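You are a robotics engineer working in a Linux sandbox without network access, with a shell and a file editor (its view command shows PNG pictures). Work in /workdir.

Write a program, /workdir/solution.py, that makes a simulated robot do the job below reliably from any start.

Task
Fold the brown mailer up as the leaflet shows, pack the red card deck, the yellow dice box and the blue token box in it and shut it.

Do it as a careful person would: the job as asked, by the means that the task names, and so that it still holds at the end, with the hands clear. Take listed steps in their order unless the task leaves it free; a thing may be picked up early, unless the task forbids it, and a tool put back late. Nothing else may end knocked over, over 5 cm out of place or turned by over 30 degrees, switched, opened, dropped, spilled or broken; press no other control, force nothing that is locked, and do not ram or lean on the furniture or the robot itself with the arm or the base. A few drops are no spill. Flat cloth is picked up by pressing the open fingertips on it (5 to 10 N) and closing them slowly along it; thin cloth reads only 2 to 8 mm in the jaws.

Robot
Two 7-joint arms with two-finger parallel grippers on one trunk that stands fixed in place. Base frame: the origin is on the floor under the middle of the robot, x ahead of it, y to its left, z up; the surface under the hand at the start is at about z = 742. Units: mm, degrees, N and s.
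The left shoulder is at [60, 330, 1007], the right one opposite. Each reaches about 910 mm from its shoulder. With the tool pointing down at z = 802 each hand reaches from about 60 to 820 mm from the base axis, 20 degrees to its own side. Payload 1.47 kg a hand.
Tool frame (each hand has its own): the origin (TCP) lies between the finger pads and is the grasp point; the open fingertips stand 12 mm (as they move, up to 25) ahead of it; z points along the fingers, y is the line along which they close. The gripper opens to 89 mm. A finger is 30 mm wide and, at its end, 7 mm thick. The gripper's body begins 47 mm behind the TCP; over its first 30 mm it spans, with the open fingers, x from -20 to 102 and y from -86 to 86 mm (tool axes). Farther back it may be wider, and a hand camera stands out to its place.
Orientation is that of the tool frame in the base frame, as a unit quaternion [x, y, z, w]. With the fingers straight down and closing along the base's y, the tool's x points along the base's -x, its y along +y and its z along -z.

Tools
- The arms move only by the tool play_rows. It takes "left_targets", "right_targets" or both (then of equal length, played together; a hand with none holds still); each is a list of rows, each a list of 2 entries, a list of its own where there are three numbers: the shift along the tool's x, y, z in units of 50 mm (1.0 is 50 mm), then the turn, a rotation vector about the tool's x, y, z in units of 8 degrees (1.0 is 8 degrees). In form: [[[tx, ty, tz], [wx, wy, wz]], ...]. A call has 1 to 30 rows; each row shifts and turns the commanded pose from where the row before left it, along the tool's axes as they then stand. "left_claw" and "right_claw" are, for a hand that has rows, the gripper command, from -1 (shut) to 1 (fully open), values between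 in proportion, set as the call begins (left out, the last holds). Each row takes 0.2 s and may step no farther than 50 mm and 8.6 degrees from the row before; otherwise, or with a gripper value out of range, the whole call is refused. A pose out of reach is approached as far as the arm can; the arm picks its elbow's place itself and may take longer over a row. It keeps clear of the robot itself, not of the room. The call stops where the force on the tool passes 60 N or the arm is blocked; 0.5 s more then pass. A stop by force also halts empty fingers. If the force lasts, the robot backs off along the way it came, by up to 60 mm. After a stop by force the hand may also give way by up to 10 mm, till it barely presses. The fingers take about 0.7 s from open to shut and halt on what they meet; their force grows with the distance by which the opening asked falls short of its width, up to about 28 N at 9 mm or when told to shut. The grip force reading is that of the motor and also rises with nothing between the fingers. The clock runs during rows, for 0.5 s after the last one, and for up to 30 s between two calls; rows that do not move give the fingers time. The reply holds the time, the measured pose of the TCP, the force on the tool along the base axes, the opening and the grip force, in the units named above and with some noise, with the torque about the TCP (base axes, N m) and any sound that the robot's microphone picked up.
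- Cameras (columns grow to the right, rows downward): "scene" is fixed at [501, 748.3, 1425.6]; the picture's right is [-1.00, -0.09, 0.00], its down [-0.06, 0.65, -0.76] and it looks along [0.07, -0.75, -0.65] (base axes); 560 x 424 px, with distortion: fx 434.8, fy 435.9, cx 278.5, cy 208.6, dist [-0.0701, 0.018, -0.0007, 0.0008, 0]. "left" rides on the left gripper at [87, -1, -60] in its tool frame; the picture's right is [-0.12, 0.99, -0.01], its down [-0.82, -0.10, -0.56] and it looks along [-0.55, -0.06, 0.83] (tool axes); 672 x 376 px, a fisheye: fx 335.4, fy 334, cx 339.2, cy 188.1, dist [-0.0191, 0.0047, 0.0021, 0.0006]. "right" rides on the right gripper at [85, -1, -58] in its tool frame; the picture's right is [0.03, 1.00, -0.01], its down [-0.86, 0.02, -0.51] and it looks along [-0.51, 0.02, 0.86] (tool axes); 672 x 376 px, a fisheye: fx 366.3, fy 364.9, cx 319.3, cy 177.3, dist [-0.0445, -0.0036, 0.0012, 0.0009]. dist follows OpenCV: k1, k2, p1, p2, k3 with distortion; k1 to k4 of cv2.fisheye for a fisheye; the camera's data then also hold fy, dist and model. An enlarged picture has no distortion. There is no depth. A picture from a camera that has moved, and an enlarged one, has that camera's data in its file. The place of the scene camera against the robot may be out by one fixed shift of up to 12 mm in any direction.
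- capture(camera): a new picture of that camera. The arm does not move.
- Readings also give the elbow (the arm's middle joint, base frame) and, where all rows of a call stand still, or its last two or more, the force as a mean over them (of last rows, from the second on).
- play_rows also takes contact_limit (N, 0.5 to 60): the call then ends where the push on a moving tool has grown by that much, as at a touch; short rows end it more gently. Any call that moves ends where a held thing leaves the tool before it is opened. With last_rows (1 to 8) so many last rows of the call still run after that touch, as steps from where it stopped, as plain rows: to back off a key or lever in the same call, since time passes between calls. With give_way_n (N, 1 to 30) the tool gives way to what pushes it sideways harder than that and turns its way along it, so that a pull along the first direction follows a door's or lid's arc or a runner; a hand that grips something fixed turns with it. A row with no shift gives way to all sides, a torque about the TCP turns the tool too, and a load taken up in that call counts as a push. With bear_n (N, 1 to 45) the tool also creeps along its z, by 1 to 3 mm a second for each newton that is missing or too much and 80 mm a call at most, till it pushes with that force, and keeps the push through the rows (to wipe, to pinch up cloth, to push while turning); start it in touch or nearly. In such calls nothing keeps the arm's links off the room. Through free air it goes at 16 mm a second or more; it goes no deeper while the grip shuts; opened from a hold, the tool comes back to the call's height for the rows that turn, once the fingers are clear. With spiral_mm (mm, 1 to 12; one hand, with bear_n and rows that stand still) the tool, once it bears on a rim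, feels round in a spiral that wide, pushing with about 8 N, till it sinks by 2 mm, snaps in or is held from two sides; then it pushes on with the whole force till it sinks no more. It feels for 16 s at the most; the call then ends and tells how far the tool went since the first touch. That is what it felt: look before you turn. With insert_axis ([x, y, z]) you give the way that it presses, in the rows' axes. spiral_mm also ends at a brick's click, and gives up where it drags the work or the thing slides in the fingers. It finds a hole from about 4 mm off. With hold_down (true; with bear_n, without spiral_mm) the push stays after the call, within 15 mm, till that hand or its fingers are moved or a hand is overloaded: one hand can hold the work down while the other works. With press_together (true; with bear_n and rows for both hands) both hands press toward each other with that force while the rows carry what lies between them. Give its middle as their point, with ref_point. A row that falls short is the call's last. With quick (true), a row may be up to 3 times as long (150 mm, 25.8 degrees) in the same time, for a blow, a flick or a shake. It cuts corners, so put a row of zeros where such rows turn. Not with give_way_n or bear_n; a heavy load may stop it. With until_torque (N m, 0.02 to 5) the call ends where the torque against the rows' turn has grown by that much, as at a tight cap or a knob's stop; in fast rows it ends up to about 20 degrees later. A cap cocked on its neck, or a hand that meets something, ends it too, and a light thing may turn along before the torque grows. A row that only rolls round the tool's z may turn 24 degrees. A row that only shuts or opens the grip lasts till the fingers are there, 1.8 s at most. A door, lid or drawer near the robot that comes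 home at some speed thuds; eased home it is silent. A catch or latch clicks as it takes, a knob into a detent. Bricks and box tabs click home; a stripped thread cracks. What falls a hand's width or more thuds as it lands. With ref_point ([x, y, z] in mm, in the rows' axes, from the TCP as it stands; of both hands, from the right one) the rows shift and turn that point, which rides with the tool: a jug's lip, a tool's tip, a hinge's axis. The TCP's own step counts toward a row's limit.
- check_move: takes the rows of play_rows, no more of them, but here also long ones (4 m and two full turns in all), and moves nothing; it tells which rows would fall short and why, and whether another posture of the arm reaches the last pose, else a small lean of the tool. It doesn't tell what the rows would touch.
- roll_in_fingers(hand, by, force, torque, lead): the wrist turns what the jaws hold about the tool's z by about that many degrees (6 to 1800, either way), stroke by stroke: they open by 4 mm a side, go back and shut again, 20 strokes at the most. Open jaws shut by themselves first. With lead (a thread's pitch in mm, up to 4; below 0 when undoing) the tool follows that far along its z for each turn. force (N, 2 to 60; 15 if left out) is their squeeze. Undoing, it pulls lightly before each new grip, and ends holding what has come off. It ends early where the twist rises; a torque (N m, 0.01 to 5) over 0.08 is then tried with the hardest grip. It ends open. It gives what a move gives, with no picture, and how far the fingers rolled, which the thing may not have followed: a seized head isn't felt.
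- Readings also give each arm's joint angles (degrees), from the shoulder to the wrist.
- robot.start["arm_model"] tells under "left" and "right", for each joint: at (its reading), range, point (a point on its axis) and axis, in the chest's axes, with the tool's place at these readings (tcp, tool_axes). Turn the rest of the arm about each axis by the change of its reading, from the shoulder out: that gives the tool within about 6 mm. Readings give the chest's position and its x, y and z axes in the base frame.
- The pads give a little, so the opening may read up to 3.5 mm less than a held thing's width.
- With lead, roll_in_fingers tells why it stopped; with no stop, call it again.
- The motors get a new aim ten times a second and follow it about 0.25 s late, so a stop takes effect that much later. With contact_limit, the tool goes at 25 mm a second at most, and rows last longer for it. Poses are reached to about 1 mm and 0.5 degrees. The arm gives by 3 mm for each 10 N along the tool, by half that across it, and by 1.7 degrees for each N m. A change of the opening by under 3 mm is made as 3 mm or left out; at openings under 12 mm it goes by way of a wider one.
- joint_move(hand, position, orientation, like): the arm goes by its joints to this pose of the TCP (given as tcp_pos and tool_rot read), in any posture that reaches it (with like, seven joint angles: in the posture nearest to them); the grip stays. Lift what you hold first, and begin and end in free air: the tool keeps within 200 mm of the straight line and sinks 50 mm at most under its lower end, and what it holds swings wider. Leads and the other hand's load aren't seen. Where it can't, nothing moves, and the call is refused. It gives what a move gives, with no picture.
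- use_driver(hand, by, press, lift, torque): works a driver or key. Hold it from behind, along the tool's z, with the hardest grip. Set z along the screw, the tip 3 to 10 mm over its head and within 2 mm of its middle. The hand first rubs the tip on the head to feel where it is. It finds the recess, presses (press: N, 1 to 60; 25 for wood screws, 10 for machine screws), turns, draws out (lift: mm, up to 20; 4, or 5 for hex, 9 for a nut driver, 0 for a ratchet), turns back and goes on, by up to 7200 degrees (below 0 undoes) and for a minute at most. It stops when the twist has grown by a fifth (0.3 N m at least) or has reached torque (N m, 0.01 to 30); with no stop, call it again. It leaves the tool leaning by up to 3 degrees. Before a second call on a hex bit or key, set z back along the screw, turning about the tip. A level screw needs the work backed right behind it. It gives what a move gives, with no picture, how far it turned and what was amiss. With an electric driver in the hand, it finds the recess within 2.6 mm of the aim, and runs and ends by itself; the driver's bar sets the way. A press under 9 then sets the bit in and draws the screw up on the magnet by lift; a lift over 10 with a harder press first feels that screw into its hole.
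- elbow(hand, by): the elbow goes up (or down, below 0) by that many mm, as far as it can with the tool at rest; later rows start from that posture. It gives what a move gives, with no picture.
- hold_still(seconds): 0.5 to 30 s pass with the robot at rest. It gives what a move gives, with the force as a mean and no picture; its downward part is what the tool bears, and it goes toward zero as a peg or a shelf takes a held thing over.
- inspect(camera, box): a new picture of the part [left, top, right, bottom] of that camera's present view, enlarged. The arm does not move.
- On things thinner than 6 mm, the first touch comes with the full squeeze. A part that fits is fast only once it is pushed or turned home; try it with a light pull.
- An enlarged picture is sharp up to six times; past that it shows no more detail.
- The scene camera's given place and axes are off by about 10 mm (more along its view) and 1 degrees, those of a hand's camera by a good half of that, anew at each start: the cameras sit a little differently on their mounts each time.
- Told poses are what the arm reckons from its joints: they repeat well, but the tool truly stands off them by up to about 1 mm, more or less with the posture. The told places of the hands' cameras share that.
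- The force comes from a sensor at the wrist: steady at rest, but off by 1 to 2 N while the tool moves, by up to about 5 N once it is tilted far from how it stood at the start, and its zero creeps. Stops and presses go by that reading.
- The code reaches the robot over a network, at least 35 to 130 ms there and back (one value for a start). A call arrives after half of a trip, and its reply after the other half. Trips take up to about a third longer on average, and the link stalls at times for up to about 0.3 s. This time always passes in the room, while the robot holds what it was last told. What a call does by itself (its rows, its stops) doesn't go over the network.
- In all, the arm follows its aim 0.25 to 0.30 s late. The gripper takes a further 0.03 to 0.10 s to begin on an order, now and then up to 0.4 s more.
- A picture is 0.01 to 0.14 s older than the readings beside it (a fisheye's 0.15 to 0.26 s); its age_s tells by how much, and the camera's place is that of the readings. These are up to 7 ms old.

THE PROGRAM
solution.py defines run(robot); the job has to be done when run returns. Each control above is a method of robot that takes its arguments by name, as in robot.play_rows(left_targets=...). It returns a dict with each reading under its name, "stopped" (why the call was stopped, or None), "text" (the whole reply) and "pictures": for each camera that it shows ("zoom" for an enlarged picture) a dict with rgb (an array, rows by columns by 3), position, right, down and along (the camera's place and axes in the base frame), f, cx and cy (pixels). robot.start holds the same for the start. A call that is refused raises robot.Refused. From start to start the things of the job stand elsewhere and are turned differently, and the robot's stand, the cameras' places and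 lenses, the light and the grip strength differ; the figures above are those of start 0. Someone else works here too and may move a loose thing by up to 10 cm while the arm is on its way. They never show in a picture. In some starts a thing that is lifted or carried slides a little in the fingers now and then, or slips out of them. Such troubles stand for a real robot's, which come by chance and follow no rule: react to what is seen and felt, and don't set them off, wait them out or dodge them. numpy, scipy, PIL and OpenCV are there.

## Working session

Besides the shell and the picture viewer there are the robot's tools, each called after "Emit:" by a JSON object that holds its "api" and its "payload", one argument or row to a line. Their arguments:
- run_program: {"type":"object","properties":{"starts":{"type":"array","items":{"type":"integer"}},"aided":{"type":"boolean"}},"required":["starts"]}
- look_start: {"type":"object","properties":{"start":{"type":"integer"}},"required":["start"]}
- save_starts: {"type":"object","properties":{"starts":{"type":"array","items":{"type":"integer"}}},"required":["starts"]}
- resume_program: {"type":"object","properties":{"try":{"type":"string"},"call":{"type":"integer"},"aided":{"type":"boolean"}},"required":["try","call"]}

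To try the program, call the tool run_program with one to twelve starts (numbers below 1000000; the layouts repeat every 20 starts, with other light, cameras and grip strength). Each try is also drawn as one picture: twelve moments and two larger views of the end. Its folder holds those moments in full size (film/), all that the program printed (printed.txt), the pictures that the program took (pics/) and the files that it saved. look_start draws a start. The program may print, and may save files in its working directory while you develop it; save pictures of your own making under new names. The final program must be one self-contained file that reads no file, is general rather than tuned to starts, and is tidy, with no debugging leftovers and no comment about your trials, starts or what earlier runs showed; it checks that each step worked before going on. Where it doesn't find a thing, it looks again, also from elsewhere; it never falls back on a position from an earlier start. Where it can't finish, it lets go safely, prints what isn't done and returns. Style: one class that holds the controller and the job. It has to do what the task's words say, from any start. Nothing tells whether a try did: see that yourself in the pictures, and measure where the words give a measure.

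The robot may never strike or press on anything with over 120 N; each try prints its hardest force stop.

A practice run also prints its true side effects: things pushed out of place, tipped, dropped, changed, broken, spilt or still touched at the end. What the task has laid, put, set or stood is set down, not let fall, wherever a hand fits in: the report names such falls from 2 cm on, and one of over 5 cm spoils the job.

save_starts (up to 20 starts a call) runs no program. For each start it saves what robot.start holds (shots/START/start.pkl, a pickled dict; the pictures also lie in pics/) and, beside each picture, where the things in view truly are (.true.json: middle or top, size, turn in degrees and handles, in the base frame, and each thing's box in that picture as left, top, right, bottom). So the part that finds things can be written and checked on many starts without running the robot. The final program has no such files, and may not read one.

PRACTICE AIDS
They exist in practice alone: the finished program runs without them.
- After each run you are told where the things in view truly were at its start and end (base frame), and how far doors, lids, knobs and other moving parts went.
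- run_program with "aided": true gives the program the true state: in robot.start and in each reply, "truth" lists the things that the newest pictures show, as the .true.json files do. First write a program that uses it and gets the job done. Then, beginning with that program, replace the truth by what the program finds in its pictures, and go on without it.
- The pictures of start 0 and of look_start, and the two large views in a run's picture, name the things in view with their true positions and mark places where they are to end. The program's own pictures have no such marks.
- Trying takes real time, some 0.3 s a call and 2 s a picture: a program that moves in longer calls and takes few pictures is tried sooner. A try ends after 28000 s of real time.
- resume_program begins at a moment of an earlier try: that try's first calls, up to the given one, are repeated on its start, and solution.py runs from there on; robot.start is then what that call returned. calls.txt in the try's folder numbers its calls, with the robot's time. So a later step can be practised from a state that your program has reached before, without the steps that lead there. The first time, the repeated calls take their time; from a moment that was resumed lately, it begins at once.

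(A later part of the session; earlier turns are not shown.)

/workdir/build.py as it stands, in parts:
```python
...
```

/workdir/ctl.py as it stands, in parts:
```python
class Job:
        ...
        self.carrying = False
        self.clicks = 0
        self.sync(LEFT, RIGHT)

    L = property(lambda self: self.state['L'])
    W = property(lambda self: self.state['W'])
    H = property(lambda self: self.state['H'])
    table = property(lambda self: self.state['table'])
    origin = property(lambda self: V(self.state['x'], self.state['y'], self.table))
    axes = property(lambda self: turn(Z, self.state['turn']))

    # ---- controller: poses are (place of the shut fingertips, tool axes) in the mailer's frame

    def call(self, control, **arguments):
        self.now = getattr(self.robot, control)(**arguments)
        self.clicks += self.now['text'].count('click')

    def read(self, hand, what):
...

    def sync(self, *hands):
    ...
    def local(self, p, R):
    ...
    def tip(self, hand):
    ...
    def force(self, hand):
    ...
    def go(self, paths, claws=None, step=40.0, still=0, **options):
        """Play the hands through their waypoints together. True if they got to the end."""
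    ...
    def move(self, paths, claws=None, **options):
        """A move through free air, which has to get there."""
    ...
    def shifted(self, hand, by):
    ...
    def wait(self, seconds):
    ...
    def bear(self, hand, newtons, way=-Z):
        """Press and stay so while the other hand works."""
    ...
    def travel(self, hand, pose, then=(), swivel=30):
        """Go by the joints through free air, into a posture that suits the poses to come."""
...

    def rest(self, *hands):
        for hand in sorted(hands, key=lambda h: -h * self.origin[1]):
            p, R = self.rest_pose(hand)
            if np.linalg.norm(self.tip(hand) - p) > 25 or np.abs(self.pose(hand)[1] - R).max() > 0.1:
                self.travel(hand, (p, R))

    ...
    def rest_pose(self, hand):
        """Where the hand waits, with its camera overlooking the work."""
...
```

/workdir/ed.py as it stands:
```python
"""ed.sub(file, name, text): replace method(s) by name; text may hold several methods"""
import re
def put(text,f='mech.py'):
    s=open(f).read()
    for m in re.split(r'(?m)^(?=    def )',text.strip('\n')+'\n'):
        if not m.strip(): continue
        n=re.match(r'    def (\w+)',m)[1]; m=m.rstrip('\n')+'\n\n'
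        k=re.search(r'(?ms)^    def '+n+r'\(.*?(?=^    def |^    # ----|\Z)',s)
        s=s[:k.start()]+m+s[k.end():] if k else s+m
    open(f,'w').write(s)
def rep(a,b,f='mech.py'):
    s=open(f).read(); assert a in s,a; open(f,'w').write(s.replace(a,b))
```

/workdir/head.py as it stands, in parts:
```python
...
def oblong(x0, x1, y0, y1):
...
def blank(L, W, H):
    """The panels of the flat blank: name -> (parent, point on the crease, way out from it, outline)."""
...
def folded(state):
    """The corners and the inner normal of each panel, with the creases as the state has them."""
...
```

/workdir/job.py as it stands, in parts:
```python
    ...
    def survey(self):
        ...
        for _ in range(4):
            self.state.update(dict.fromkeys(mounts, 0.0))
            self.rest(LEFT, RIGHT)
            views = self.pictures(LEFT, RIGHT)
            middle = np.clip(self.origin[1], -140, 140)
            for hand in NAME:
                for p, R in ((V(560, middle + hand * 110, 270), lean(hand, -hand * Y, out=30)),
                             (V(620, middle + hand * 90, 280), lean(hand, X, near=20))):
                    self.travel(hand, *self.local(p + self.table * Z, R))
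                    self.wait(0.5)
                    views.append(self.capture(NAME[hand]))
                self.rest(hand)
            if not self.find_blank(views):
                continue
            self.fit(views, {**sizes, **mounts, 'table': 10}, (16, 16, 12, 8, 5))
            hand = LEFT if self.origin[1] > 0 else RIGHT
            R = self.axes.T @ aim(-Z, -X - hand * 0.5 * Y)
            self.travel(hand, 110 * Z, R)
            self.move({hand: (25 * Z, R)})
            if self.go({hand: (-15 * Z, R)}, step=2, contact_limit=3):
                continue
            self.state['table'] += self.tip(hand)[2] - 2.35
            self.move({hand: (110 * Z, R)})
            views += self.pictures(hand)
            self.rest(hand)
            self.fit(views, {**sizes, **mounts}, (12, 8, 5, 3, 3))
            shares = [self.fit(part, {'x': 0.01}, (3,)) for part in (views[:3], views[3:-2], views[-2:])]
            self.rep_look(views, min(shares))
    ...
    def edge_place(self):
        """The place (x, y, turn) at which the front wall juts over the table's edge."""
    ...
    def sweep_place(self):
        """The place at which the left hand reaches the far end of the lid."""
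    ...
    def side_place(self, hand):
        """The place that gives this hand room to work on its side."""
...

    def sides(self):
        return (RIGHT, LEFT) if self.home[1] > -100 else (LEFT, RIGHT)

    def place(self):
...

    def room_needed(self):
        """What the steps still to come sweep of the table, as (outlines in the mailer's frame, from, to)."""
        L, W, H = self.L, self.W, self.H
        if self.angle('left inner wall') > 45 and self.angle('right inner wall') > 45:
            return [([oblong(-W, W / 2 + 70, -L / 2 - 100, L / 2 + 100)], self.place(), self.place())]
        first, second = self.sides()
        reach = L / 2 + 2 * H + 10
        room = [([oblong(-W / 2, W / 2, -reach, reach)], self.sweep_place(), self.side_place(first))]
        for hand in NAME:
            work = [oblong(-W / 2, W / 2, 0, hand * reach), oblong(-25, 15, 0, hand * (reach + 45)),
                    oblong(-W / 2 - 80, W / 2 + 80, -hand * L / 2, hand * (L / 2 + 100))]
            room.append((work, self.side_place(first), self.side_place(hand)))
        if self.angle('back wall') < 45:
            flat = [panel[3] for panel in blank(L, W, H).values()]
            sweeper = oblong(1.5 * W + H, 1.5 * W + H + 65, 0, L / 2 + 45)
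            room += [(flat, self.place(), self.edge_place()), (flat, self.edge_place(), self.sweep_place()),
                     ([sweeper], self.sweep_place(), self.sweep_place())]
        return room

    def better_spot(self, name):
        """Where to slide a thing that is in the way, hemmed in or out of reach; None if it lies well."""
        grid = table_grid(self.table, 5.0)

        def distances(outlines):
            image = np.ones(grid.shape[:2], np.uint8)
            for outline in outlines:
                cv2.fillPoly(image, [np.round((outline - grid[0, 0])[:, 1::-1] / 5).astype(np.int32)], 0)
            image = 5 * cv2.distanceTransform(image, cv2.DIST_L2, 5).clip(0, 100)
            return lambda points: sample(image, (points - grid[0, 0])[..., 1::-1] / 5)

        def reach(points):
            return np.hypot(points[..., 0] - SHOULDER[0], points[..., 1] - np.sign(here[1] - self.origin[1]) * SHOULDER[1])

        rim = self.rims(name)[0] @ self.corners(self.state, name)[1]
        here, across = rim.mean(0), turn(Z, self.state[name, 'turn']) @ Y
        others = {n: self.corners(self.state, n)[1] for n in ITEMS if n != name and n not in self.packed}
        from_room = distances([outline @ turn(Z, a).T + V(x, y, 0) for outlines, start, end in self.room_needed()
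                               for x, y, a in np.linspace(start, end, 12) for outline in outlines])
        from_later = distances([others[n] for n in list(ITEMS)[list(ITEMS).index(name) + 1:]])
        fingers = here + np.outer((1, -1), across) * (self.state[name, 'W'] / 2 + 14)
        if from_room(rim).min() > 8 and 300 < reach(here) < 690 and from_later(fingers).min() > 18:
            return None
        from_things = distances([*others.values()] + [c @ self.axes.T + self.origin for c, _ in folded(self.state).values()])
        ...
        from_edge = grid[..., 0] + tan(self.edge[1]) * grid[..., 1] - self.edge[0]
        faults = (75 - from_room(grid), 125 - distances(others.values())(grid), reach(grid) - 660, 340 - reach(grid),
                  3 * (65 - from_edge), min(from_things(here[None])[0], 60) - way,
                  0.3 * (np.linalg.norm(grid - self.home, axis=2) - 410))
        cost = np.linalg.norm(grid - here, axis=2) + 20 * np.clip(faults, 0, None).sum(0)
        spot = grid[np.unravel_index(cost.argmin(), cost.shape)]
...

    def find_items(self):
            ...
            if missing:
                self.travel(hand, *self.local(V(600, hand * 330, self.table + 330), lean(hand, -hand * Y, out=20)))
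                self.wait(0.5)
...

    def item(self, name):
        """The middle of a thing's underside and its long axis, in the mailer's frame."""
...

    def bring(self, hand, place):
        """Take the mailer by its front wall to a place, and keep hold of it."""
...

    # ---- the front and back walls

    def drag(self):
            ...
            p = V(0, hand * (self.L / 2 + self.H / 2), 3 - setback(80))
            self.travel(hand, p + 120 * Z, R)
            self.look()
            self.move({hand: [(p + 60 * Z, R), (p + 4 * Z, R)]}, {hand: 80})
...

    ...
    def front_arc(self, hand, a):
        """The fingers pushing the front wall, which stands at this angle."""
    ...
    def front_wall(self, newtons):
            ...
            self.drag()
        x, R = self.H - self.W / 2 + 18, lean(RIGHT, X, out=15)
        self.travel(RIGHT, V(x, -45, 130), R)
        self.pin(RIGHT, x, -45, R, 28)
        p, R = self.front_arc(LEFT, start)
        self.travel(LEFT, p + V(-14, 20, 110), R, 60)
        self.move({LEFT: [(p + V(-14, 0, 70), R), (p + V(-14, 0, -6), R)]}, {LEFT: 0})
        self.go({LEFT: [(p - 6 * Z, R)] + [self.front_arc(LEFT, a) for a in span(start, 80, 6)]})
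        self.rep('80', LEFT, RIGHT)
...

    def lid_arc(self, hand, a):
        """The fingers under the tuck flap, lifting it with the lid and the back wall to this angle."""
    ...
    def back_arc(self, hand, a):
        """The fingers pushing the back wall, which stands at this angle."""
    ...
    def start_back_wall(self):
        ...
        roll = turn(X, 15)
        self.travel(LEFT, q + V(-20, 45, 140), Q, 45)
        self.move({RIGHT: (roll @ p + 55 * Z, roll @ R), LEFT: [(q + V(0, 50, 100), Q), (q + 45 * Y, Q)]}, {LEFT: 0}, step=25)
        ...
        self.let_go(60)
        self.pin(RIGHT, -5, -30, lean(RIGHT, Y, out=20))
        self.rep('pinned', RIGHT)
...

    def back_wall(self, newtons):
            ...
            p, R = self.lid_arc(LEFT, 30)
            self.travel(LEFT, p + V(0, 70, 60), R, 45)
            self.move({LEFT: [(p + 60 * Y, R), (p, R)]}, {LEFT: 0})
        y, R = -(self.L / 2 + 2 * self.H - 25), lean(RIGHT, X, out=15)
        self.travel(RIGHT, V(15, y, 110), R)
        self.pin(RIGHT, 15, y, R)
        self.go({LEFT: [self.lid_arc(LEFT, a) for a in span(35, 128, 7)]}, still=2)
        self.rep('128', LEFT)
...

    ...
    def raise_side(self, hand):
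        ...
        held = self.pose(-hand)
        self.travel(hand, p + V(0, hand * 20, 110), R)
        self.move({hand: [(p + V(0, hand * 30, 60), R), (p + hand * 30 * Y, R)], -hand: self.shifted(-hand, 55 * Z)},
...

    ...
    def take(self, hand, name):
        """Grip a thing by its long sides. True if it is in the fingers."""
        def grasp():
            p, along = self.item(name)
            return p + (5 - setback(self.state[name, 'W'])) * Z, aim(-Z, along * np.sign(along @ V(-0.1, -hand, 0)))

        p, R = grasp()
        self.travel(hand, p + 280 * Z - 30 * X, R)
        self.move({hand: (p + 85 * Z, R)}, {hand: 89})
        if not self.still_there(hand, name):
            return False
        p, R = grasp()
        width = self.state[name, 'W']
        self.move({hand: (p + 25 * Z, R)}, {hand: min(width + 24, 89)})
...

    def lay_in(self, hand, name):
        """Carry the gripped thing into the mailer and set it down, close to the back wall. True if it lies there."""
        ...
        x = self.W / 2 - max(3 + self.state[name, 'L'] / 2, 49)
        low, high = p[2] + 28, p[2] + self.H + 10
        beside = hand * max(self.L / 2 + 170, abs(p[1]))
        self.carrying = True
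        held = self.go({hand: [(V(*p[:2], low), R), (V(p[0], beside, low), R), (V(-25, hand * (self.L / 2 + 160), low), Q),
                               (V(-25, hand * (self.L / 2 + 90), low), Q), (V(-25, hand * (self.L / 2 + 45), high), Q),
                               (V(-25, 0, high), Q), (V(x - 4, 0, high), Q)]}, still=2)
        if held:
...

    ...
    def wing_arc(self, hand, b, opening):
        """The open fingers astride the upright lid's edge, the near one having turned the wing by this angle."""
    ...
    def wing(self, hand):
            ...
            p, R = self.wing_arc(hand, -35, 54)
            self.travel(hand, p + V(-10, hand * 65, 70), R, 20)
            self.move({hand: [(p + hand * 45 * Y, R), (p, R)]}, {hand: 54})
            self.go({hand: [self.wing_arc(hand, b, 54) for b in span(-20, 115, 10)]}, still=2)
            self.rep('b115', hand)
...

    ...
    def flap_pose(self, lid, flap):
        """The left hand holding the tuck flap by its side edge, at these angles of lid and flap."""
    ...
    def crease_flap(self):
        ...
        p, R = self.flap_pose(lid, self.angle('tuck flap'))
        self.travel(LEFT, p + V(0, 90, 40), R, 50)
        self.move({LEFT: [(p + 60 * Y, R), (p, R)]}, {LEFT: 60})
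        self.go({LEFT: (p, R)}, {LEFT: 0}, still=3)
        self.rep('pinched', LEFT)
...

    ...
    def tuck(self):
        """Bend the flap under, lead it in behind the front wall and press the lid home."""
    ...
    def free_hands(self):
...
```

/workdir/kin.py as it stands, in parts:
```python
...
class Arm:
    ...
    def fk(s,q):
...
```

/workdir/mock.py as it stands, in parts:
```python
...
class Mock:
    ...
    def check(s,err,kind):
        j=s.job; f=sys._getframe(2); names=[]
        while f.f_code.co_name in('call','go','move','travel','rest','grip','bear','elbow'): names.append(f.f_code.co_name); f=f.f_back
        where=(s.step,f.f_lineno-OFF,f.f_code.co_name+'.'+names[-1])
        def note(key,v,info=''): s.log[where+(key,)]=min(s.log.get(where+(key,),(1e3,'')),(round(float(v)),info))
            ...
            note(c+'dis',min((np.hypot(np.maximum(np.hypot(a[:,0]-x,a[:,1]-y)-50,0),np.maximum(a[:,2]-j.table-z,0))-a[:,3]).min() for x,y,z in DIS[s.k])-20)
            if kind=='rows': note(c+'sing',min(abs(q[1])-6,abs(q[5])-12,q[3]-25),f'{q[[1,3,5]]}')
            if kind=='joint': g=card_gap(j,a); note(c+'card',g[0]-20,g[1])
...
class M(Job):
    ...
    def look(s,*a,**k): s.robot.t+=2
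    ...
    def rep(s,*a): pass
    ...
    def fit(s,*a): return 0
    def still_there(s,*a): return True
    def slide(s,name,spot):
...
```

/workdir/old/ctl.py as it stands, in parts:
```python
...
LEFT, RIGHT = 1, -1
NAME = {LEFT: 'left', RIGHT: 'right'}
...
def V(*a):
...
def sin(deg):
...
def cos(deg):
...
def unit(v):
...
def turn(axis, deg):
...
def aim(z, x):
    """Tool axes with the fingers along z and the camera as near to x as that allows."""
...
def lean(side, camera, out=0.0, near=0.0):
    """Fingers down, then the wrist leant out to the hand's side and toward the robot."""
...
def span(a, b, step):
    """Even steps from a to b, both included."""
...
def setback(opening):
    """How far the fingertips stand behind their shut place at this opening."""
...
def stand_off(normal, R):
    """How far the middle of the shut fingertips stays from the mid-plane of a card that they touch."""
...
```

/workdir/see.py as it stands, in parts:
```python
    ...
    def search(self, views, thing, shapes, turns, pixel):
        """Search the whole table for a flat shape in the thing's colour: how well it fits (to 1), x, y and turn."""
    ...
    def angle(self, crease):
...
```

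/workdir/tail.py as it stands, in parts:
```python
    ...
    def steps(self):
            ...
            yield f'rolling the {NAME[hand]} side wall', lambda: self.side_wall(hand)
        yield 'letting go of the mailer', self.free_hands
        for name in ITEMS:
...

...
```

```bash
cd /workdir && python3 - <<'E'
from ed import put,rep
J='job.py'
rep('''    def rest(self, *hands):''','''    def approach(self, hand, path, opening, then=(), swivel=30):
        """Travel to a path's first pose and move along the rest of it."""
        self.travel(hand, path[0], [*path[1:], *then], swivel)
        self.move({hand: path[1:]}, {hand: opening})

    def rest(self, *hands):''','ctl.py')
rep("self.travel(hand, *self.local(p + self.table * Z, R))","self.travel(hand, self.local(p + self.table * Z, R))",J)
rep('''            self.travel(hand, 110 * Z, R)
            self.move({hand: (25 * Z, R)})
''','''            self.approach(hand, [(110 * Z, R), (25 * Z, R)], 0)
''',J)
rep("self.travel(hand, *self.local(V(600","self.travel(hand, self.local(V(600",J)
rep('''    def sides(self):''','''    def pack_place(self):
        """The place at which the mailer is packed and shut."""
        return V(max(self.side_place(hand)[0] for hand in NAME), np.clip(self.home[1], -90, 130), 0)

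    def sides(self):''',J)
put('''
    def room_needed(self):
        """What the steps still to come sweep of the table, as (outlines in the mailer's frame, from, to)."""
        L, W, H = self.L, self.W, self.H
        if self.walled:
            return [([oblong(-W, W / 2 + 55, -L / 2 - 85, L / 2 + 85)], self.place(), self.place())]
        first = self.side_place(self.sides()[0])
        reach = L / 2 + 2 * H + 10
        room = [([oblong(-W, W / 2 + 70, -L / 2 - 100, L / 2 + 100)], self.pack_place(), self.pack_place()),
                ([oblong(-W / 2, W / 2, -reach, reach)], self.sweep_place(), first)]
        for hand in NAME:
            work = [oblong(-W / 2, W / 2, 0, hand * reach), oblong(-25, 15, 0, hand * (reach + 45)),
                    oblong(-W / 2 - 80, W / 2 + 80, -hand * L / 2, hand * (L / 2 + 100))]
            room.append((work, first, self.side_place(hand)))
        if self.angle('back wall') < 45:
            flat = [panel[3] for panel in blank(L, W, H).values()]
            sweeper = oblong(1.5 * W + H, 1.5 * W + H + 65, 0, L / 2 + 45)
            room += [(flat, self.place(), self.edge_place()), (flat, self.edge_place(), self.sweep_place()),
                     ([sweeper], self.sweep_place(), self.sweep_place())]
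        return room

    def slide(self, name, spot):
        """Draw a thing over the table under the fingertips."""
        p, goal = self.item(name)[0], self.axes.T @ (spot - self.origin)
        hand = LEFT if self.state[name, 'y'] > self.origin[1] else RIGHT
        away = (self.origin + self.axes @ p - SHOULDER * V(1, hand, 1)) * V(1, 1, 0)
        tilt = np.interp(np.linalg.norm(away), [620, 880], [0, 48])
        R = self.axes.T @ turn(np.cross(away, Z), tilt) @ aim(-Z, hand * np.cross(away, Z))
        top = (self.state[name, 'H'] + stand_off(Z, R)) * Z
        above = (280 if self.walled else 150) * Z - 100 * sin(tilt) * self.axes.T @ unit(away)
        self.approach(hand, [(p + above, R), (p + 100 * Z, R)], 0, [(p + top, R), (goal + top, R), (goal + above, R)])
        if self.still_there(hand, name):
            self.move({hand: (self.item(name)[0] + top + 3 * Z, R)})
            self.bear(hand, 7)
            self.rep('on item', hand)
            self.go({hand: (goal + self.pose(hand)[0][2] * Z, R)}, step=12, still=2, bear_n=7, insert_axis=(R.T @ -Z).tolist())
            self.rep('slid', hand)
            self.sync(hand)
            self.move({hand: [self.shifted(hand, 30 * Z), (goal + above, R)]})
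        else:
            self.move({hand: (p + above, R)})
        self.rest(hand)

    def pin(self, hand, x, y, R, newtons=22, travel=True):
        """Hold the card down under the shut fingertips."""
        path = [(V(x, y, z + 1.5 + stand_off(Z, R)), R) for z in (120, self.H + 20, 20, 10, 3)]
        if travel:
            self.travel(hand, path[0], path[-1:])
        self.move({hand: path[1:]}, {hand: 0})
        self.bear(hand, newtons)

    def front_grip(self, hand):
        """The pose for pinching the front wall: near this hand's end, or in the middle once its wing is folded."""
        y, out = (10, 14) if self.angle(f'{NAME[hand]} lid wing') > 45 else (self.L / 2 - 55, 30)
        return V(-self.W / 2, hand * y, self.H - 22), lean(hand, -hand * Y, out=out)

    def hold_front(self, hand):
        """Pinch the front wall from above."""
        for _ in range(3):
            if self.holder == hand and 0.5 < self.read(hand, 'opening') < 8:
                return
            if self.holder:
                self.free_hands()
                self.look()
            grip = p, R = self.front_grip(hand)
            p = p - self.H * cos(self.angle('front wall')) / 2 * X
            self.approach(hand, [(p - 90 * R[:, 2] - 35 * X, R), (p - 50 * R[:, 2], R), (p - 30 * R[:, 2], R)], 40, [grip])
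            if self.go({hand: (p, R)}, step=8, contact_limit=8):
                self.go({hand: grip}, {hand: 0}, still=3)
            self.holder = hand
            self.rep('pinched', hand)
        raise RuntimeError('the front wall could not be taken hold of')

    def bring(self, hand, place):
        """Take the mailer by its front wall to a place, and keep hold of it."""
        for _ in range(3):
            self.hold_front(hand)
            if np.abs((self.place() - place) / (15, 15, 4)).max() > 1:
                pose = self.pose(hand)
                self.state.update(zip(PLACE, place))
                self.move({hand: pose, -hand: self.rest_pose(-hand)}, step=15)
            self.rest(-hand)
            self.look()
            if np.abs(self.tip(hand) - self.front_grip(hand)[0]).max() < 14:
                return
            self.grip(hand, 20)
        raise RuntimeError('the mailer does not follow the hand')

    def ear_arc(self, hand, end, a):
        """The nearly level fingers pushing an ear, which stands at this angle."""
        R = turn(Z, hand * end * np.interp(a, [60, 140], [0, 8])) @ lean(hand, -hand * Y, out=74)
        along, normal = hand * cos(a) * Y - end * sin(a) * X, end * cos(a) * X + hand * sin(a) * Y
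        edge = V(end * self.W / 2, hand * (self.L / 2 - 3.3), 27) + 0.45 * self.W * along
        if a < 0:  # bent backwards, it is drawn round by its free edge
            return edge + V(end * 9, -hand * 16, 0), R
        return edge - 16 * along + stand_off(normal, R) * normal, R

    def ear(self, hand, end):
        """Fold an ear in. True if it was felt to push back."""
        p, R = self.ear_arc(hand, end, -60)
        p, outside = p + end * 8 * X, hand * (self.L / 2 + 0.45 * self.W + 15)
        self.move({hand: [(V(p[0], outside, 35), R), (p, R)]}, {hand: 0})
        self.go({hand: [self.ear_arc(hand, end, a) for a in span(-60, 155, 9)]})
        self.wait(5)
        pressed = self.force(hand)
        self.rep('far', hand)
        self.state[f'{NAME[hand]} {END[end]} ear'] = 88
        self.go({hand: [self.ear_arc(hand, end, a) for a in span(155, 70, 15)]}, still=3)
        self.rep(f'free {pressed - self.force(hand)}', hand)
        felt = np.linalg.norm(pressed - self.force(hand))
        self.move({hand: (V(0, outside, 35), R)})
        return felt > 0.8

    def ears(self, hand):
        self.bring(-hand, self.side_place(hand))
        arcs = [self.ear_arc(hand, end, a) for end in (1, -1) for a in (-60, 155)]
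        start = V(0, hand * (self.L / 2 + 90), 90), arcs[0][1]
        self.travel(hand, start, arcs)
        for end in (1, -1):
            if not (self.ear(hand, end) or self.ear(hand, end)):
                raise RuntimeError(f'the {NAME[hand]} {END[end]} ear does not fold in')
        self.move({hand: start})
        self.rest(hand)

    def side_arc(self, hand, a):
        """The fingers under the side wall's free edge, with the wall at this angle."""
        roll = np.interp(a, [35, 80], [50, 0])
        R = lean(hand, -cos(roll) * X - hand * sin(roll) * Y, out=np.interp(a, [35, 85], [45, 0]))
        up = np.interp(a, [30, 45], [20, 0])
        r = 2 * self.H - 14 + up
        p = V(-5, hand * (self.L / 2 + r * cos(a) + 1.5 * sin(a)), 1.5 + r * sin(a) - 1.5 * cos(a))
        return p + up * R[:, 2] + hand * (7 * cos(roll) + 12 * sin(roll)) * np.cross(X, R[:, 2]), R

    def steady(self, hand):
        """Bear on the top of the side wall, clear of the wing."""
        R = lean(hand, X, out=52)
        p = V(-5, hand * (self.L / 2 - 6), self.H + 9)
        self.approach(hand, [(p + V(-20, hand * 70, 90), R), (p + V(-10, hand * 40, 30), R), (p + 5 * Z, R)], 0)
        self.bear(hand, 22)
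        self.rep('steady', hand)

    def shut(self):
        self.set_down()
        self.steady(RIGHT)
        self.crease_flap()
        self.tuck()
''',J)
import re
s=open(J).read(); k=re.search(r'(?ms)^    def free_hands\(.*?(?=^    def )',s); s=s.replace(k[0],'').replace('    def bring(',k[0]+'    def bring(')
s=s.replace('''    # ---- the front and back walls''','''    def set_down(self):
        """Leave the mailer between the hands."""
        self.bring(self.holder or RIGHT, self.pack_place())
        self.free_hands()
        self.look()

    # ---- the front and back walls''')
open(J,'w').write(s)
rep("'letting go of the mailer', self.free_hands","'setting the mailer down', self.set_down",'tail.py')
rep("    origin = property","    walled = property(lambda self: min(self.angle(f'{side} inner wall') for side in NAME.values()) > 45)\n    origin = property",'ctl.py')
rep('''        if from_room(rim).min() > 8 and 300 < reach(here) < 690 and from_later(fingers).min() > 18:
''','''        if from_room(rim).min() > 8 and (not self.walled or 300 < reach(here) < 690 and from_later(fingers).min() > 18):
''',J)
rep('''reach(grid) - 660, 340 - reach(grid),
                  3 * (65 - from_edge), min(from_things(here[None])[0], 60) - way,
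                  0.3 * (np.linalg.norm(grid - self.home, axis=2) - 410))''','''340 - reach(grid),
                  reach(grid) - (660 if self.walled else max(reach(here), 660)), 3 * (65 - from_edge),
                  min(from_things(here[None])[0], 60) - way, np.linalg.norm(grid - self.home, axis=2) - 370)''',J)
rep('''            self.travel(hand, p + 120 * Z, R)
''','''            self.travel(hand, (p + 120 * Z, R), [(p, R)])
''',J)
rep('''        x, R = self.H - self.W / 2 + 18, lean(RIGHT, X, out=15)
        self.travel(RIGHT, V(x, -45, 130), R)
        self.pin(RIGHT, x, -45, R, 28)
        p, R = self.front_arc(LEFT, start)
        self.travel(LEFT, p + V(-14, 20, 110), R, 60)
        self.move({LEFT: [(p + V(-14, 0, 70), R), (p + V(-14, 0, -6), R)]}, {LEFT: 0})
''','''        self.pin(RIGHT, self.H - self.W / 2 + 18, -45, lean(RIGHT, X, out=15), 28)
        p, R = self.front_arc(LEFT, start)
        self.approach(LEFT, [(p + V(-14, 20, 110), R), (p + V(-14, 0, 70), R), (p + V(-14, 0, -6), R)], 0,
                      [self.front_arc(LEFT, a) for a in (80, 155)], 60)
''',J)
rep("self.travel(LEFT, q + V(-20, 45, 140), Q, 45)","self.travel(LEFT, (q + V(-20, 45, 140), Q), [self.lid_arc(LEFT, a) for a in (0, 60, 128)] + [self.back_arc(LEFT, 150)], 45)",J)
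rep("self.pin(RIGHT, -5, -30, lean(RIGHT, Y, out=20))","self.pin(RIGHT, 2, -30, lean(RIGHT, Y, out=20), travel=False)",J)
rep('''            self.travel(LEFT, p + V(0, 70, 60), R, 45)
            self.move({LEFT: [(p + 60 * Y, R), (p, R)]}, {LEFT: 0})
        y, R = -(self.L / 2 + 2 * self.H - 25), lean(RIGHT, X, out=15)
        self.travel(RIGHT, V(15, y, 110), R)
        self.pin(RIGHT, 15, y, R)
''','''            self.approach(LEFT, [(p + V(0, 70, 60), R), (p + 60 * Y, R), (p, R)], 0, [self.lid_arc(LEFT, 128)], 45)
        self.pin(RIGHT, 15, -(self.L / 2 + 2 * self.H - 25), lean(RIGHT, X, out=15))
''',J)
rep("self.travel(hand, p + V(0, hand * 20, 110), R)","self.travel(hand, (p + V(0, hand * 20, 110), R), [(p + hand * 30 * Y, R), self.side_arc(hand, 85)])",J)
rep('''            self.travel(hand, p + V(-10, hand * 65, 70), R, 20)
            self.move({hand: [(p + hand * 45 * Y, R), (p, R)]}, {hand: 54})
''','''            self.approach(hand, [(p + V(-10, hand * 65, 70), R), (p + hand * 45 * Y, R), (p, R)], 54,
                          [self.wing_arc(hand, 162, 16)], 20)
''',J)
rep('''        self.travel(LEFT, p + V(0, 90, 40), R, 50)
        self.move({LEFT: [(p + 60 * Y, R), (p, R)]}, {LEFT: 60})
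''','''        self.approach(LEFT, [(p + V(0, 90, 40), R), (p + 60 * Y, R), (p, R)], 60, [self.flap_pose(40, 82)], 50)
''',J)
rep('''        def grasp():
            p, along = self.item(name)
            return p + (5 - setback(self.state[name, 'W'])) * Z, aim(-Z, along * np.sign(along @ V(-0.1, -hand, 0)))

        p, R = grasp()
        self.travel(hand, p + 280 * Z - 30 * X, R)
        self.move({hand: (p + 85 * Z, R)}, {hand: 89})
        if not self.still_there(hand, name):
            return False
        p, R = grasp()
''','''        def grasp(camera):
            p, along = self.item(name)
            return p + (5 - setback(self.state[name, 'W'])) * Z, aim(-Z, along * np.sign(along @ camera))

        away = self.item(name)[0] - self.axes.T @ (SHOULDER * V(1, hand, 1) - self.origin)
        p, R = grasp(turn(Z, -hand * 60) @ away)
        self.approach(hand, [(p + 280 * Z - 30 * X, R), (p + 85 * Z, R)], 89, [(p, R), *self.carry_path(hand, p, R)])
        if not self.still_there(hand, name):
            return False
        p, R = grasp(R[:, 0])
''',J)
rep('''    def lay_in(self''','''    def carry_path(self, hand, p, R):
        """From a grasp low over the table to the mailer's side, and over the side wall."""
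        Q, side, low, high = aim(-Z, -X), hand * self.L / 2, p[2] + 28, p[2] + self.H + 10
        half = aim(-Z, R[:, 0] + Q[:, 0] - hand * Y)  # the camera passes on the inner side
        return [(V(*p[:2], low), R), (V(p[0], hand * max(self.L / 2 + 170, abs(p[1])), low), R),
                (V(-25, side + hand * 170, low), half), (V(-25, side + hand * 90, low), aim(-Z, half[:, 0] - X)),
                (V(-25, side + hand * 45, high), aim(-Z, half[:, 0] - 2 * X)), (V(-25, 0, high), Q)]

    def lay_in(self''',J)
rep('''        low, high = p[2] + 28, p[2] + self.H + 10
        beside = hand * max(self.L / 2 + 170, abs(p[1]))
''','''        high = p[2] + self.H + 10
''',J)
rep('''[(V(*p[:2], low), R), (V(p[0], beside, low), R), (V(-25, hand * (self.L / 2 + 160), low), Q),
                               (V(-25, hand * (self.L / 2 + 90), low), Q), (V(-25, hand * (self.L / 2 + 45), high), Q),
                               (V(-25, 0, high), Q), (V(x - 4, 0, high), Q)]}''','''self.carry_path(hand, p, R) + [(V(x - 4, 0, high), Q)]}''',J)
# mock
rep("'bear','elbow')","'bear','elbow','approach')",'mock.py')
rep("""if kind=='rows': note(c+'sing',min(abs(q[1])-6,abs(q[5])-12,q[3]-25),f'{q[[1,3,5]]}')""","""p_,_,_,A_=s.A[h].fk(q)
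            if kind=='rows': note(c+'sing',150*np.linalg.svd(np.vstack([np.cross(A_,p_-P).T/300,A_.T]),compute_uv=False)[-1]-12,f'{q}')""",'mock.py')
E
time OMP_NUM_THREADS=1 python3 mock.py "range(20)" 99 v
```

```text
0 693 red[476. 301.]>[620. 350.]@front and blu[ 754. -122.]>[ 690. -135.]@red card
1 660
2 657
3 716 yel[ 468. -482.]>[ 450. -515.]@front and red[ 626. -414.]>[ 645. -470.]@front and blu[826.  52.]>[695. 155.]@red card
4 655
5 665
6 737 yel[788.  15.]>[725.  70.]@front and red[ 525. -533.]>[ 500. -565.]@front and blu[ 556. -422.]>[ 645. -505.]@front and yel[725.  70.]>[520. 170.]@red card
7 691 yel[624. 408.]>[625. 440.]@front and blu[774. -74.]>[685. -80.]@red card
8 669 red[682. 248.]>[705. 260.]@front and
9 671 yel[ 515. -329.]>[ 515. -375.]@front and
10 651
11 676 yel[ 849. -301.]>[ 710. -240.]@red card
12 664
13 651
14 658
15 721 red[ 657. -430.]>[ 675. -450.]@front and yel[ 475. -411.]>[ 370. -470.]@front and blu[766. 222.]>[705. 190.]@red card
16 694 yel[ 532. -520.]>[ 625. -470.]@front and red[664. 124.]>[690. 135.]@front and
17 707 blu[ 657. -134.]>[ 670. -120.]@front and red[739. 499.]>[700. 490.]@red card yel[832.  37.]>[750.  15.]@red card
18 659
19 704 yel[637. 132.]>[515. 140.]@front and red[ 524. -528.]>[ 515. -570.]@front and
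174 slide.move Rcard -18 tuck flap r17 n=1 [17]
236 bring.move Rsing -1 [ -46.    5.   84.   98.   -5.   81. -127.] n=1 [17]
301 front_wall.approach Llim -3 J4 n=3 [14, 5, 4]
301 front_wall.approach Ltab -5  n=20 [0, 1, 2, 3, 4, 5]
303 front_wall.go Ltab -5  n=20 [0, 1, 2, 3, 4, 5]
333 start_back_wall.move Ldis -5  n=1 [19]
333 start_back_wall.move Rwall -13  n=1 [8]
336 start_back_wall.go Rwall -1  n=1 [8]
389 ear.move Ldis -29  n=1 [19]
389 ear.move Rdis -40  n=2 [17, 0]
389 ear.move Rlim -6 J7 n=3 [2, 0, 13]
389 ear.move Rwall -43  n=7 [7, 5, 14, 4, 18, 2]
390 ear.go Rlim -4 J7 n=2 [2, 0]
390 ear.go Rwall -19  n=6 [7, 14, 5, 2, 4, 18]
398 ear.move Rdis -8  n=1 [17]
405 ears.travel Rdis -9  n=1 [17]
405 ears.travel Rwall -11  n=1 [4]
409 ears.move Rdis -16  n=1 [17]
409 ears.move Rwall -9  n=1 [4]
433 raise_side.go Rsing -6 [ -75.    3.   88.  133.   15.   45. -165.] n=1 [16]
459 roll.move Rwall -11  n=5 [14, 2, 5, 18, 7]
460 roll.go Rsing -2 [ -70.    6.   86.  131.    6.   46. -161.] n=1 [16]
478 roll.move Lsing -7 [ -59.   -2.   86.  126.    2.   54. -155.] n=3 [4, 14, 7]
478 roll.move Rsing -2 [ -54.    1.   81.  127.   -1.   53. -152.] n=1 [15]
505 pack.move Rsing -12 [  37.   56.   32.   22.  -27.  104. -131.] n=1 [17]
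519 take.approach Rcard -5 right lid wing r9 n=1 [17]
519 take.approach Rerr -54  n=1 [17]
519 take.approach Rsing -10 [ 27.  61.   0.  21.  -0.  95. -66.] n=1 [17]
524 take.move Rerr -40  n=1 [17]
524 take.move Rsing -10 [ 27.  77.   0.  21.  -0.  81. -66.] n=1 [17]
525 take.go Rerr -39  n=1 [17]
525 take.go Rsing -10 [ 27.  79.   0.  21.  -0.  78. -66.] n=1 [17]
550 lay_in.go Rerr -39  n=1 [17]
550 lay_in.go Rsing -12 [ 18.  77.   0.  23.  -0.  80. -75.] n=1 [17]
617 crease_flap.approach Ldis -19  n=1 [7]
654 tuck.go Llim -1 J7 n=1 [15]
real	0m57.942s
user	1m44.837s
sys	0m0.304s
```

```bash
cd /workdir && python3 - <<'E'
from ed import put,rep
J='job.py'
rep("points[..., 1] - np.sign(here[1] - self.origin[1]) * SHOULDER[1])","np.abs(points[..., 1]) - SHOULDER[1])",J)
rep("reach(grid) - (660 if self.walled else max(reach(here), 660)), 3 * (65 - from_edge),","3 * (reach(grid) - (665 if self.walled else max(reach(here), 665))), 3 * (65 - from_edge),",J)
rep("min(from_things(here[None])[0], 60) - way,","2 * (min(from_things(here[None])[0], 60) - way),",J)
rep('''        hand = LEFT if self.state[name, 'y'] > self.origin[1] else RIGHT
        away = (self.origin + self.axes @ p - SHOULDER * V(1, hand, 1)) * V(1, 1, 0)
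        tilt = np.interp(np.linalg.norm(away), [620, 880], [0, 48])
        R = self.axes.T @ turn(np.cross(away, Z), tilt) @ aim(-Z, hand * np.cross(away, Z))
''','''        hand = LEFT if self.state[name, 'y'] + spot[1] > 0 else RIGHT
        away = self.from_shoulder(hand, p)
        tilt = np.interp(np.linalg.norm(away), [620, 880], [0, 48])
        R = turn(np.cross(away, Z), tilt) @ aim(-Z, turn(Z, -hand * 70) @ away)
''',J)
rep("100 * sin(tilt) * self.axes.T @ unit(away)","100 * sin(tilt) * unit(away)",J)
rep('''    def still_there(''','''    def from_shoulder(self, hand, p):
        return (p - self.axes.T @ (SHOULDER * V(1, hand, 1) - self.origin)) * V(1, 1, 0)

    def still_there(''',J)
rep('''        away = self.item(name)[0] - self.axes.T @ (SHOULDER * V(1, hand, 1) - self.origin)
        p, R = grasp(turn(Z, -hand * 60) @ away)
''','''        p, R = grasp(turn(Z, -hand * 60) @ self.from_shoulder(hand, self.item(name)[0]))
''',J)
rep('''            p, along = self.item(name)
            hand = LEFT if p[1] > 0 else RIGHT
''','''            hand = LEFT if self.state[name, 'y'] > 0 else RIGHT
''',J)
rep("lean(hand, -hand * Y, out=74)","lean(hand, -hand * Y, out=72 if end > 0 else 52)",J)
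rep("The nearly level fingers pushing an ear, which stands at this angle.","The fingers pushing an ear, which stands at this angle; the camera stays outside the lid's wing.",J)
put('''
    def ear(self, hand, end):
        """Fold an ear in. True if it was felt to push back."""
        arc = [self.ear_arc(hand, end, a) for a in span(-60, 155, 9)]
        p, R = arc[0]
        way = (V(50, hand * 25, 200), V(35, hand * 10, 30), 8 * X) if end > 0 else (V(0, hand * 20, 90), V(-8, 0, 60), -8 * X)
        self.approach(hand, [(p + by, R) for by in way], 0, arc[::8])
        self.go({hand: arc})
        self.wait(5)
        pressed = self.force(hand)
        self.rep('far', hand)
        self.state[f'{NAME[hand]} {END[end]} ear'] = 88
        self.go({hand: [self.ear_arc(hand, end, a) for a in span(155, 70, 15)]}, still=3)
        self.rep(f'free {pressed - self.force(hand)}', hand)
        felt = np.linalg.norm(pressed - self.force(hand))
        self.move({hand: [(V(-20, hand * (self.L / 2 + 45), z), R) for z in (50, 130)]})
        return felt > 0.8

    def ears(self, hand):
        self.bring(-hand, self.side_place(hand))
        for end in (1, -1):
            if not self.ear(hand, end):
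                self.bring(-hand, self.side_place(hand))
                if not self.ear(hand, end):
                    raise RuntimeError(f'the {NAME[hand]} {END[end]} ear does not fold in')
        self.rest(hand)
''',J)
E
time OMP_NUM_THREADS=1 python3 mock.py "range(20)" 99 v
```

```text
0 699 red[476. 301.]>[620. 350.]@front and blu[ 754. -122.]>[ 695. -135.]@red card
1 661
2 658
3 719 yel[ 468. -482.]>[ 450. -515.]@front and red[ 626. -414.]>[ 645. -470.]@front and blu[826.  52.]>[700. 150.]@red card
4 659
5 669
6 744 yel[788.  15.]>[725.  70.]@front and red[ 525. -533.]>[ 500. -565.]@front and blu[ 556. -422.]>[ 650. -515.]@front and yel[725.  70.]>[ 705. -170.]@red card
7 705 yel[624. 408.]>[625. 440.]@front and blu[774. -74.]>[685. 105.]@red card
8 674 red[682. 248.]>[705. 260.]@front and
9 676 yel[ 515. -329.]>[ 515. -375.]@front and
10 654
11 677 yel[ 849. -301.]>[ 715. -240.]@red card
12 668
13 658
14 662
15 727 red[ 657. -430.]>[ 675. -450.]@front and yel[ 475. -411.]>[ 370. -470.]@front and blu[766. 222.]>[705. 190.]@red card
16 699 yel[ 532. -520.]>[ 625. -470.]@front and red[664. 124.]>[690. 135.]@front and
17 717 blu[ 657. -134.]>[ 670. -120.]@front and red[739. 499.]>[705. 490.]@red card yel[832.  37.]>[550. 525.]@red card
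18 660
19 710 yel[637. 132.]>[515. 140.]@front and red[ 524. -528.]>[ 515. -570.]@front and
169 slide.approach Lcard -37 tuck flap r50 n=1 [17]
169 slide.approach Rcard -1 tuck flap r50 n=1 [6]
171 slide.move Lcard -54 tuck flap r50 n=2 [17, 7]
171 slide.move Rcard -50 tuck flap r50 n=1 [6]
177 slide.move Lcard -30 tuck flap r42 n=1 [7]
239 bring.move Rsing -1 [ -46.    5.   84.   98.   -5.   81. -127.] n=1 [17]
304 front_wall.approach Llim -3 J4 n=3 [14, 5, 4]
304 front_wall.approach Ltab -5  n=20 [0, 1, 2, 3, 4, 5]
306 front_wall.go Ltab -5  n=20 [0, 1, 2, 3, 4, 5]
336 start_back_wall.move Ldis -5  n=1 [19]
336 start_back_wall.move Rwall -13  n=1 [8]
339 start_back_wall.go Rwall -1  n=1 [8]
393 ear.approach Lcard -13 left front ear r4 n=4 [19, 16, 15, 8]
393 ear.approach Rcard -5 right front ear r4 n=3 [4, 8, 16]
402 ear.move Rwall -18  n=4 [7, 14, 5, 18]
412 ears.rest Rwall -10  n=2 [7, 5]
435 raise_side.go Rsing -6 [ -75.    3.   88.  133.   15.   45. -165.] n=1 [16]
461 roll.move Rwall -11  n=5 [14, 2, 5, 18, 7]
462 roll.go Rsing -2 [ -70.    6.   86.  131.    6.   46. -161.] n=1 [16]
480 roll.move Lsing -7 [ -59.   -2.   86.  126.    2.   54. -155.] n=3 [4, 14, 7]
480 roll.move Rsing -2 [ -54.    1.   81.  127.   -1.   53. -152.] n=1 [15]
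506 pack.move Rsing -12 [  37.   56.   32.   22.  -27.  104. -131.] n=1 [17]
617 crease_flap.approach Ldis -19  n=1 [7]
654 tuck.go Llim -1 J7 n=1 [15]
real	1m0.330s
user	1m49.032s
sys	0m0.227s
```

```bash
cd /workdir && python3 - <<'E'
from ed import put,rep
J='job.py'
rep("(not self.walled or 300 < reach(here) < 690 and from_later(fingers).min() > 18)","300 < reach(here) < 680 and from_later(fingers).min() > 18",J)
rep("3 * (reach(grid) - (665 if self.walled else max(reach(here), 665))), 3","(3 if self.walled else 0.8) * (reach(grid) - 660), 3",J)
rep("(V(0, hand * 20, 90), V(-8, 0, 60), -8 * X)","(V(0, hand * 20, 115), V(-8, 0, 70), -8 * X)",J)
rep("self.approach(hand, [(p + by, R) for by in way], 0, arc[::8])","self.approach(hand, [(p + by, R) for by in way], 0, arc[::8], 15)",J)
E
time OMP_NUM_THREADS=1 python3 mock.py "range(20)" 99 v | grep -v "^[0-9]* [0-9]*$"
```

```text
0 701 red[476. 301.]>[620. 350.]@front and blu[ 754. -122.]>[ 730. -255.]@front and
3 720 blu[826.  52.]>[700. 175.]@front and yel[ 468. -482.]>[ 450. -515.]@front and red[ 626. -414.]>[ 645. -470.]@front and
6 732 yel[788.  15.]>[520. 170.]@front and red[ 525. -533.]>[ 500. -565.]@front and blu[ 556. -422.]>[ 650. -515.]@front and
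7 742 yel[624. 408.]>[625. 440.]@front and blu[774. -74.]>[ 750. -140.]@front and blu[ 750. -140.]>[ 700. -100.]@front and blu[ 700. -100.]>[685. 120.]@red card
8 679 red[682. 248.]>[705. 260.]@front and
9 678 yel[ 515. -329.]>[ 515. -375.]@front and
11 698 yel[ 849. -301.]>[ 760. -285.]@front and yel[ 760. -285.]>[ 525. -340.]@front and
15 728 blu[766. 222.]>[705. 190.]@front and red[ 657. -430.]>[ 675. -450.]@front and yel[ 475. -411.]>[ 370. -470.]@front and
16 702 yel[ 532. -520.]>[ 625. -470.]@front and red[664. 124.]>[690. 135.]@front and
17 738 blu[ 657. -134.]>[ 670. -120.]@front and yel[832.  37.]>[660.  35.]@front and red[739. 499.]>[700. 490.]@front and yel[660.  35.]>[555. 585.]@front and
19 713 yel[637. 132.]>[515. 140.]@front and red[ 524. -528.]>[ 515. -570.]@front and
171 slide.move Lcard -45 tuck flap r50 n=1 [7]
177 slide.move arms -5  n=1 [17]
239 bring.move Rsing -1 [ -46.    5.   84.   98.   -5.   81. -127.] n=1 [17]
304 front_wall.approach Llim -3 J4 n=3 [14, 5, 4]
304 front_wall.approach Ltab -5  n=20 [0, 1, 2, 3, 4, 5]
306 front_wall.go Ltab -5  n=20 [0, 1, 2, 3, 4, 5]
336 start_back_wall.move Ldis -5  n=1 [19]
336 start_back_wall.move Rwall -13  n=1 [8]
339 start_back_wall.go Rwall -1  n=1 [8]
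393 ear.approach Lcard -12 left front ear r4 n=4 [19, 16, 15, 8]
393 ear.approach Rcard -8 right front ear r4 n=3 [4, 8, 16]
393 ear.approach Rwall -2  n=1 [14]
402 ear.move Rwall -13  n=1 [14]
435 raise_side.go Rsing -6 [ -75.    3.   88.  133.   15.   45. -165.] n=1 [16]
461 roll.move Rwall -11  n=5 [14, 2, 5, 18, 7]
462 roll.go Rsing -2 [ -70.    6.   86.  131.    6.   46. -161.] n=1 [16]
480 roll.move Lsing -7 [ -59.   -2.   86.  126.    2.   54. -155.] n=3 [4, 14, 7]
480 roll.move Rsing -2 [ -54.    1.   81.  127.   -1.   53. -152.] n=1 [15]
506 pack.move Rsing -12 [  37.   56.   32.   22.  -27.  104. -131.] n=1 [17]
617 crease_flap.approach Ldis -19  n=1 [7]
654 tuck.go Llim -1 J7 n=1 [15]
real	1m1.241s
user	1m49.651s
sys	0m0.288s
```

```bash
cd /workdir && python3 - <<'E'
from ed import put,rep
J='job.py'
rep("for z in (50, 130)]","for z in (50, 145)]",J)
rep("(V(0, hand * 20, 115), V(-8, 0, 70), -8 * X)","(V(0, hand * 20, 130), V(-8, 0, 70), -8 * X)",J)
E
python3 build.py
```

```text
built 1370
```

Emit:
{"api": "run_program", "payload": {
  "starts": [13],
  "aided": true
}}

```text
start 13: the program ran to its end; ended at 257 s after 158 calls; force stops 0; side effects: order front is still touched; picture: runs/042_start13/film.png
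truly, at the start (base frame, mm): brown mailer middle [457.0, 5.0, 735.0], turned -78.0 degrees; red card deck middle [532.0, -316.0, 742.0], turned 134.0 degrees; brown mailer inside top [461.0, 6.0, 737.0], turned -78.0 degrees; yellow dice box middle [571.0, 452.0, 742.0], turned 62.0 degrees; blue token box middle [725.0, -213.0, 742.0], turned 17.0 degrees; brown mailer left inner wall middle [412.0, 214.0, 735.0], turned to 0.0 degrees (shut 90.0, open 0.0); brown mailer left wall top middle [420.0, 179.0, 735.0], turned to 0.0 degrees (shut 90.0, open 0.0); brown mailer left outer wall middle [427.0, 143.0, 735.0], turned to -0.0 degrees (shut 90.0, open 0.0); brown mailer left back ear middle [517.0, 151.0, 735.0], turned to 0.0 degrees (shut 90.0, open 0.0); brown mailer left front ear middle [342.0, 113.0, 735.0], turned to -0.0 degrees (shut 90.0, open 0.0); brown mailer right front ear middle [397.0, -141.0, 735.0], turned to -0.0 degrees (shut 90.0, open 0.0); brown mailer right inner wall middle [502.0, -205.0, 735.0], turned to 0.0 degrees (shut 90.0, open 0.0); brown mailer right wall top middle [494.0, -170.0, 735.0], turned to 0.0 degrees (shut 90.0, open 0.0); brown mailer left lid wing middle [608.0, 161.0, 735.0], turned to 0.0 degrees (shut 90.0, open 0.0); brown mailer right outer wall middle [487.0, -134.0, 735.0], turned to -0.0 degrees (shut 90.0, open 0.0); brown mailer back wall middle [546.0, 24.0, 735.0], turned to -0.0 degrees (shut 90.0, open 0.0)
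truly, at the end (base frame, mm): brown mailer middle [489.0, -66.0, 735.0], turned -90.0 degrees; red card deck middle [554.0, -360.0, 742.0], turned 123.0 degrees; brown mailer inside top [493.0, -66.0, 737.0], turned -90.0 degrees; yellow dice box middle [571.0, 452.0, 742.0], turned 62.0 degrees; blue token box middle [725.0, -213.0, 742.0], turned 17.0 degrees; brown mailer right front ear middle [414.0, -189.0, 767.0], turned to -43.3 degrees (shut 90.0, open 0.0); brown mailer front wall middle [432.0, -66.0, 768.0], turned to 90.2 degrees (shut 90.0, open 0.0); brown mailer right outer wall middle [489.0, -207.0, 735.0], turned to 0.0 degrees (shut 90.0, open 0.0); brown mailer left lid wing middle [572.0, 55.0, 855.0], turned to 0.1 degrees (shut 90.0, open 0.0); brown mailer left front ear middle [414.0, 58.0, 767.0], turned to -43.2 degrees (shut 90.0, open 0.0); brown mailer back wall middle [553.0, -66.0, 768.0], turned to 78.0 degrees (shut 90.0, open 0.0); brown mailer right wall top middle [489.0, -244.0, 735.0], turned to -0.1 degrees (shut 90.0, open 0.0); brown mailer left back ear middle [528.0, 42.0, 772.0], turned to 83.9 degrees (shut 90.0, open 0.0); brown mailer right back ear middle [564.0, -193.0, 764.0], turned to -26.4 degrees (shut 90.0, open 0.0); brown mailer left wall top middle [489.0, 112.0, 735.0], turned to 0.0 degrees (shut 90.0, open 0.0); brown mailer left outer wall middle [489.0, 76.0, 735.0], turned to 0.0 degrees (shut 90.0, open 0.0)
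truly, parts that move: brown mailer left inner wall turns from 90 (shut) to 0 (open) degrees: 0 at the start, 0 to 0 on the way, -0 at the end; brown mailer left wall top turns from 90 (shut) to 0 (open) degrees: 0 at the start, 0 to 0 on the way, 0 at the end; brown mailer left outer wall turns from 90 (shut) to 0 (open) degrees: -0 at the start, -0 to 0.1 on the way, 0 at the end; brown mailer left back ear turns from 90 (shut) to 0 (open) degrees: 0 at the start, -61.6 to 143.2 on the way, 83.9 at the end; brown mailer left front ear turns from 90 (shut) to 0 (open) degrees: -0 at the start, -78.9 to -0 on the way, -43.2 at the end; brown mailer right front ear turns from 90 (shut) to 0 (open) degrees: -0 at the start, -78.9 to -0 on the way, -43.3 at the end; brown mailer right inner wall turns from 90 (shut) to 0 (open) degrees: 0 at the start, 0 to 1.9 on the way, 0.1 at the end; brown mailer right wall top turns from 90 (shut) to 0 (open) degrees: 0 at the start, -0.2 to 2.2 on the way, -0.1 at the end
TROUBLE 2 folding the left ears the left back ear does not fold in
cpu 11
```

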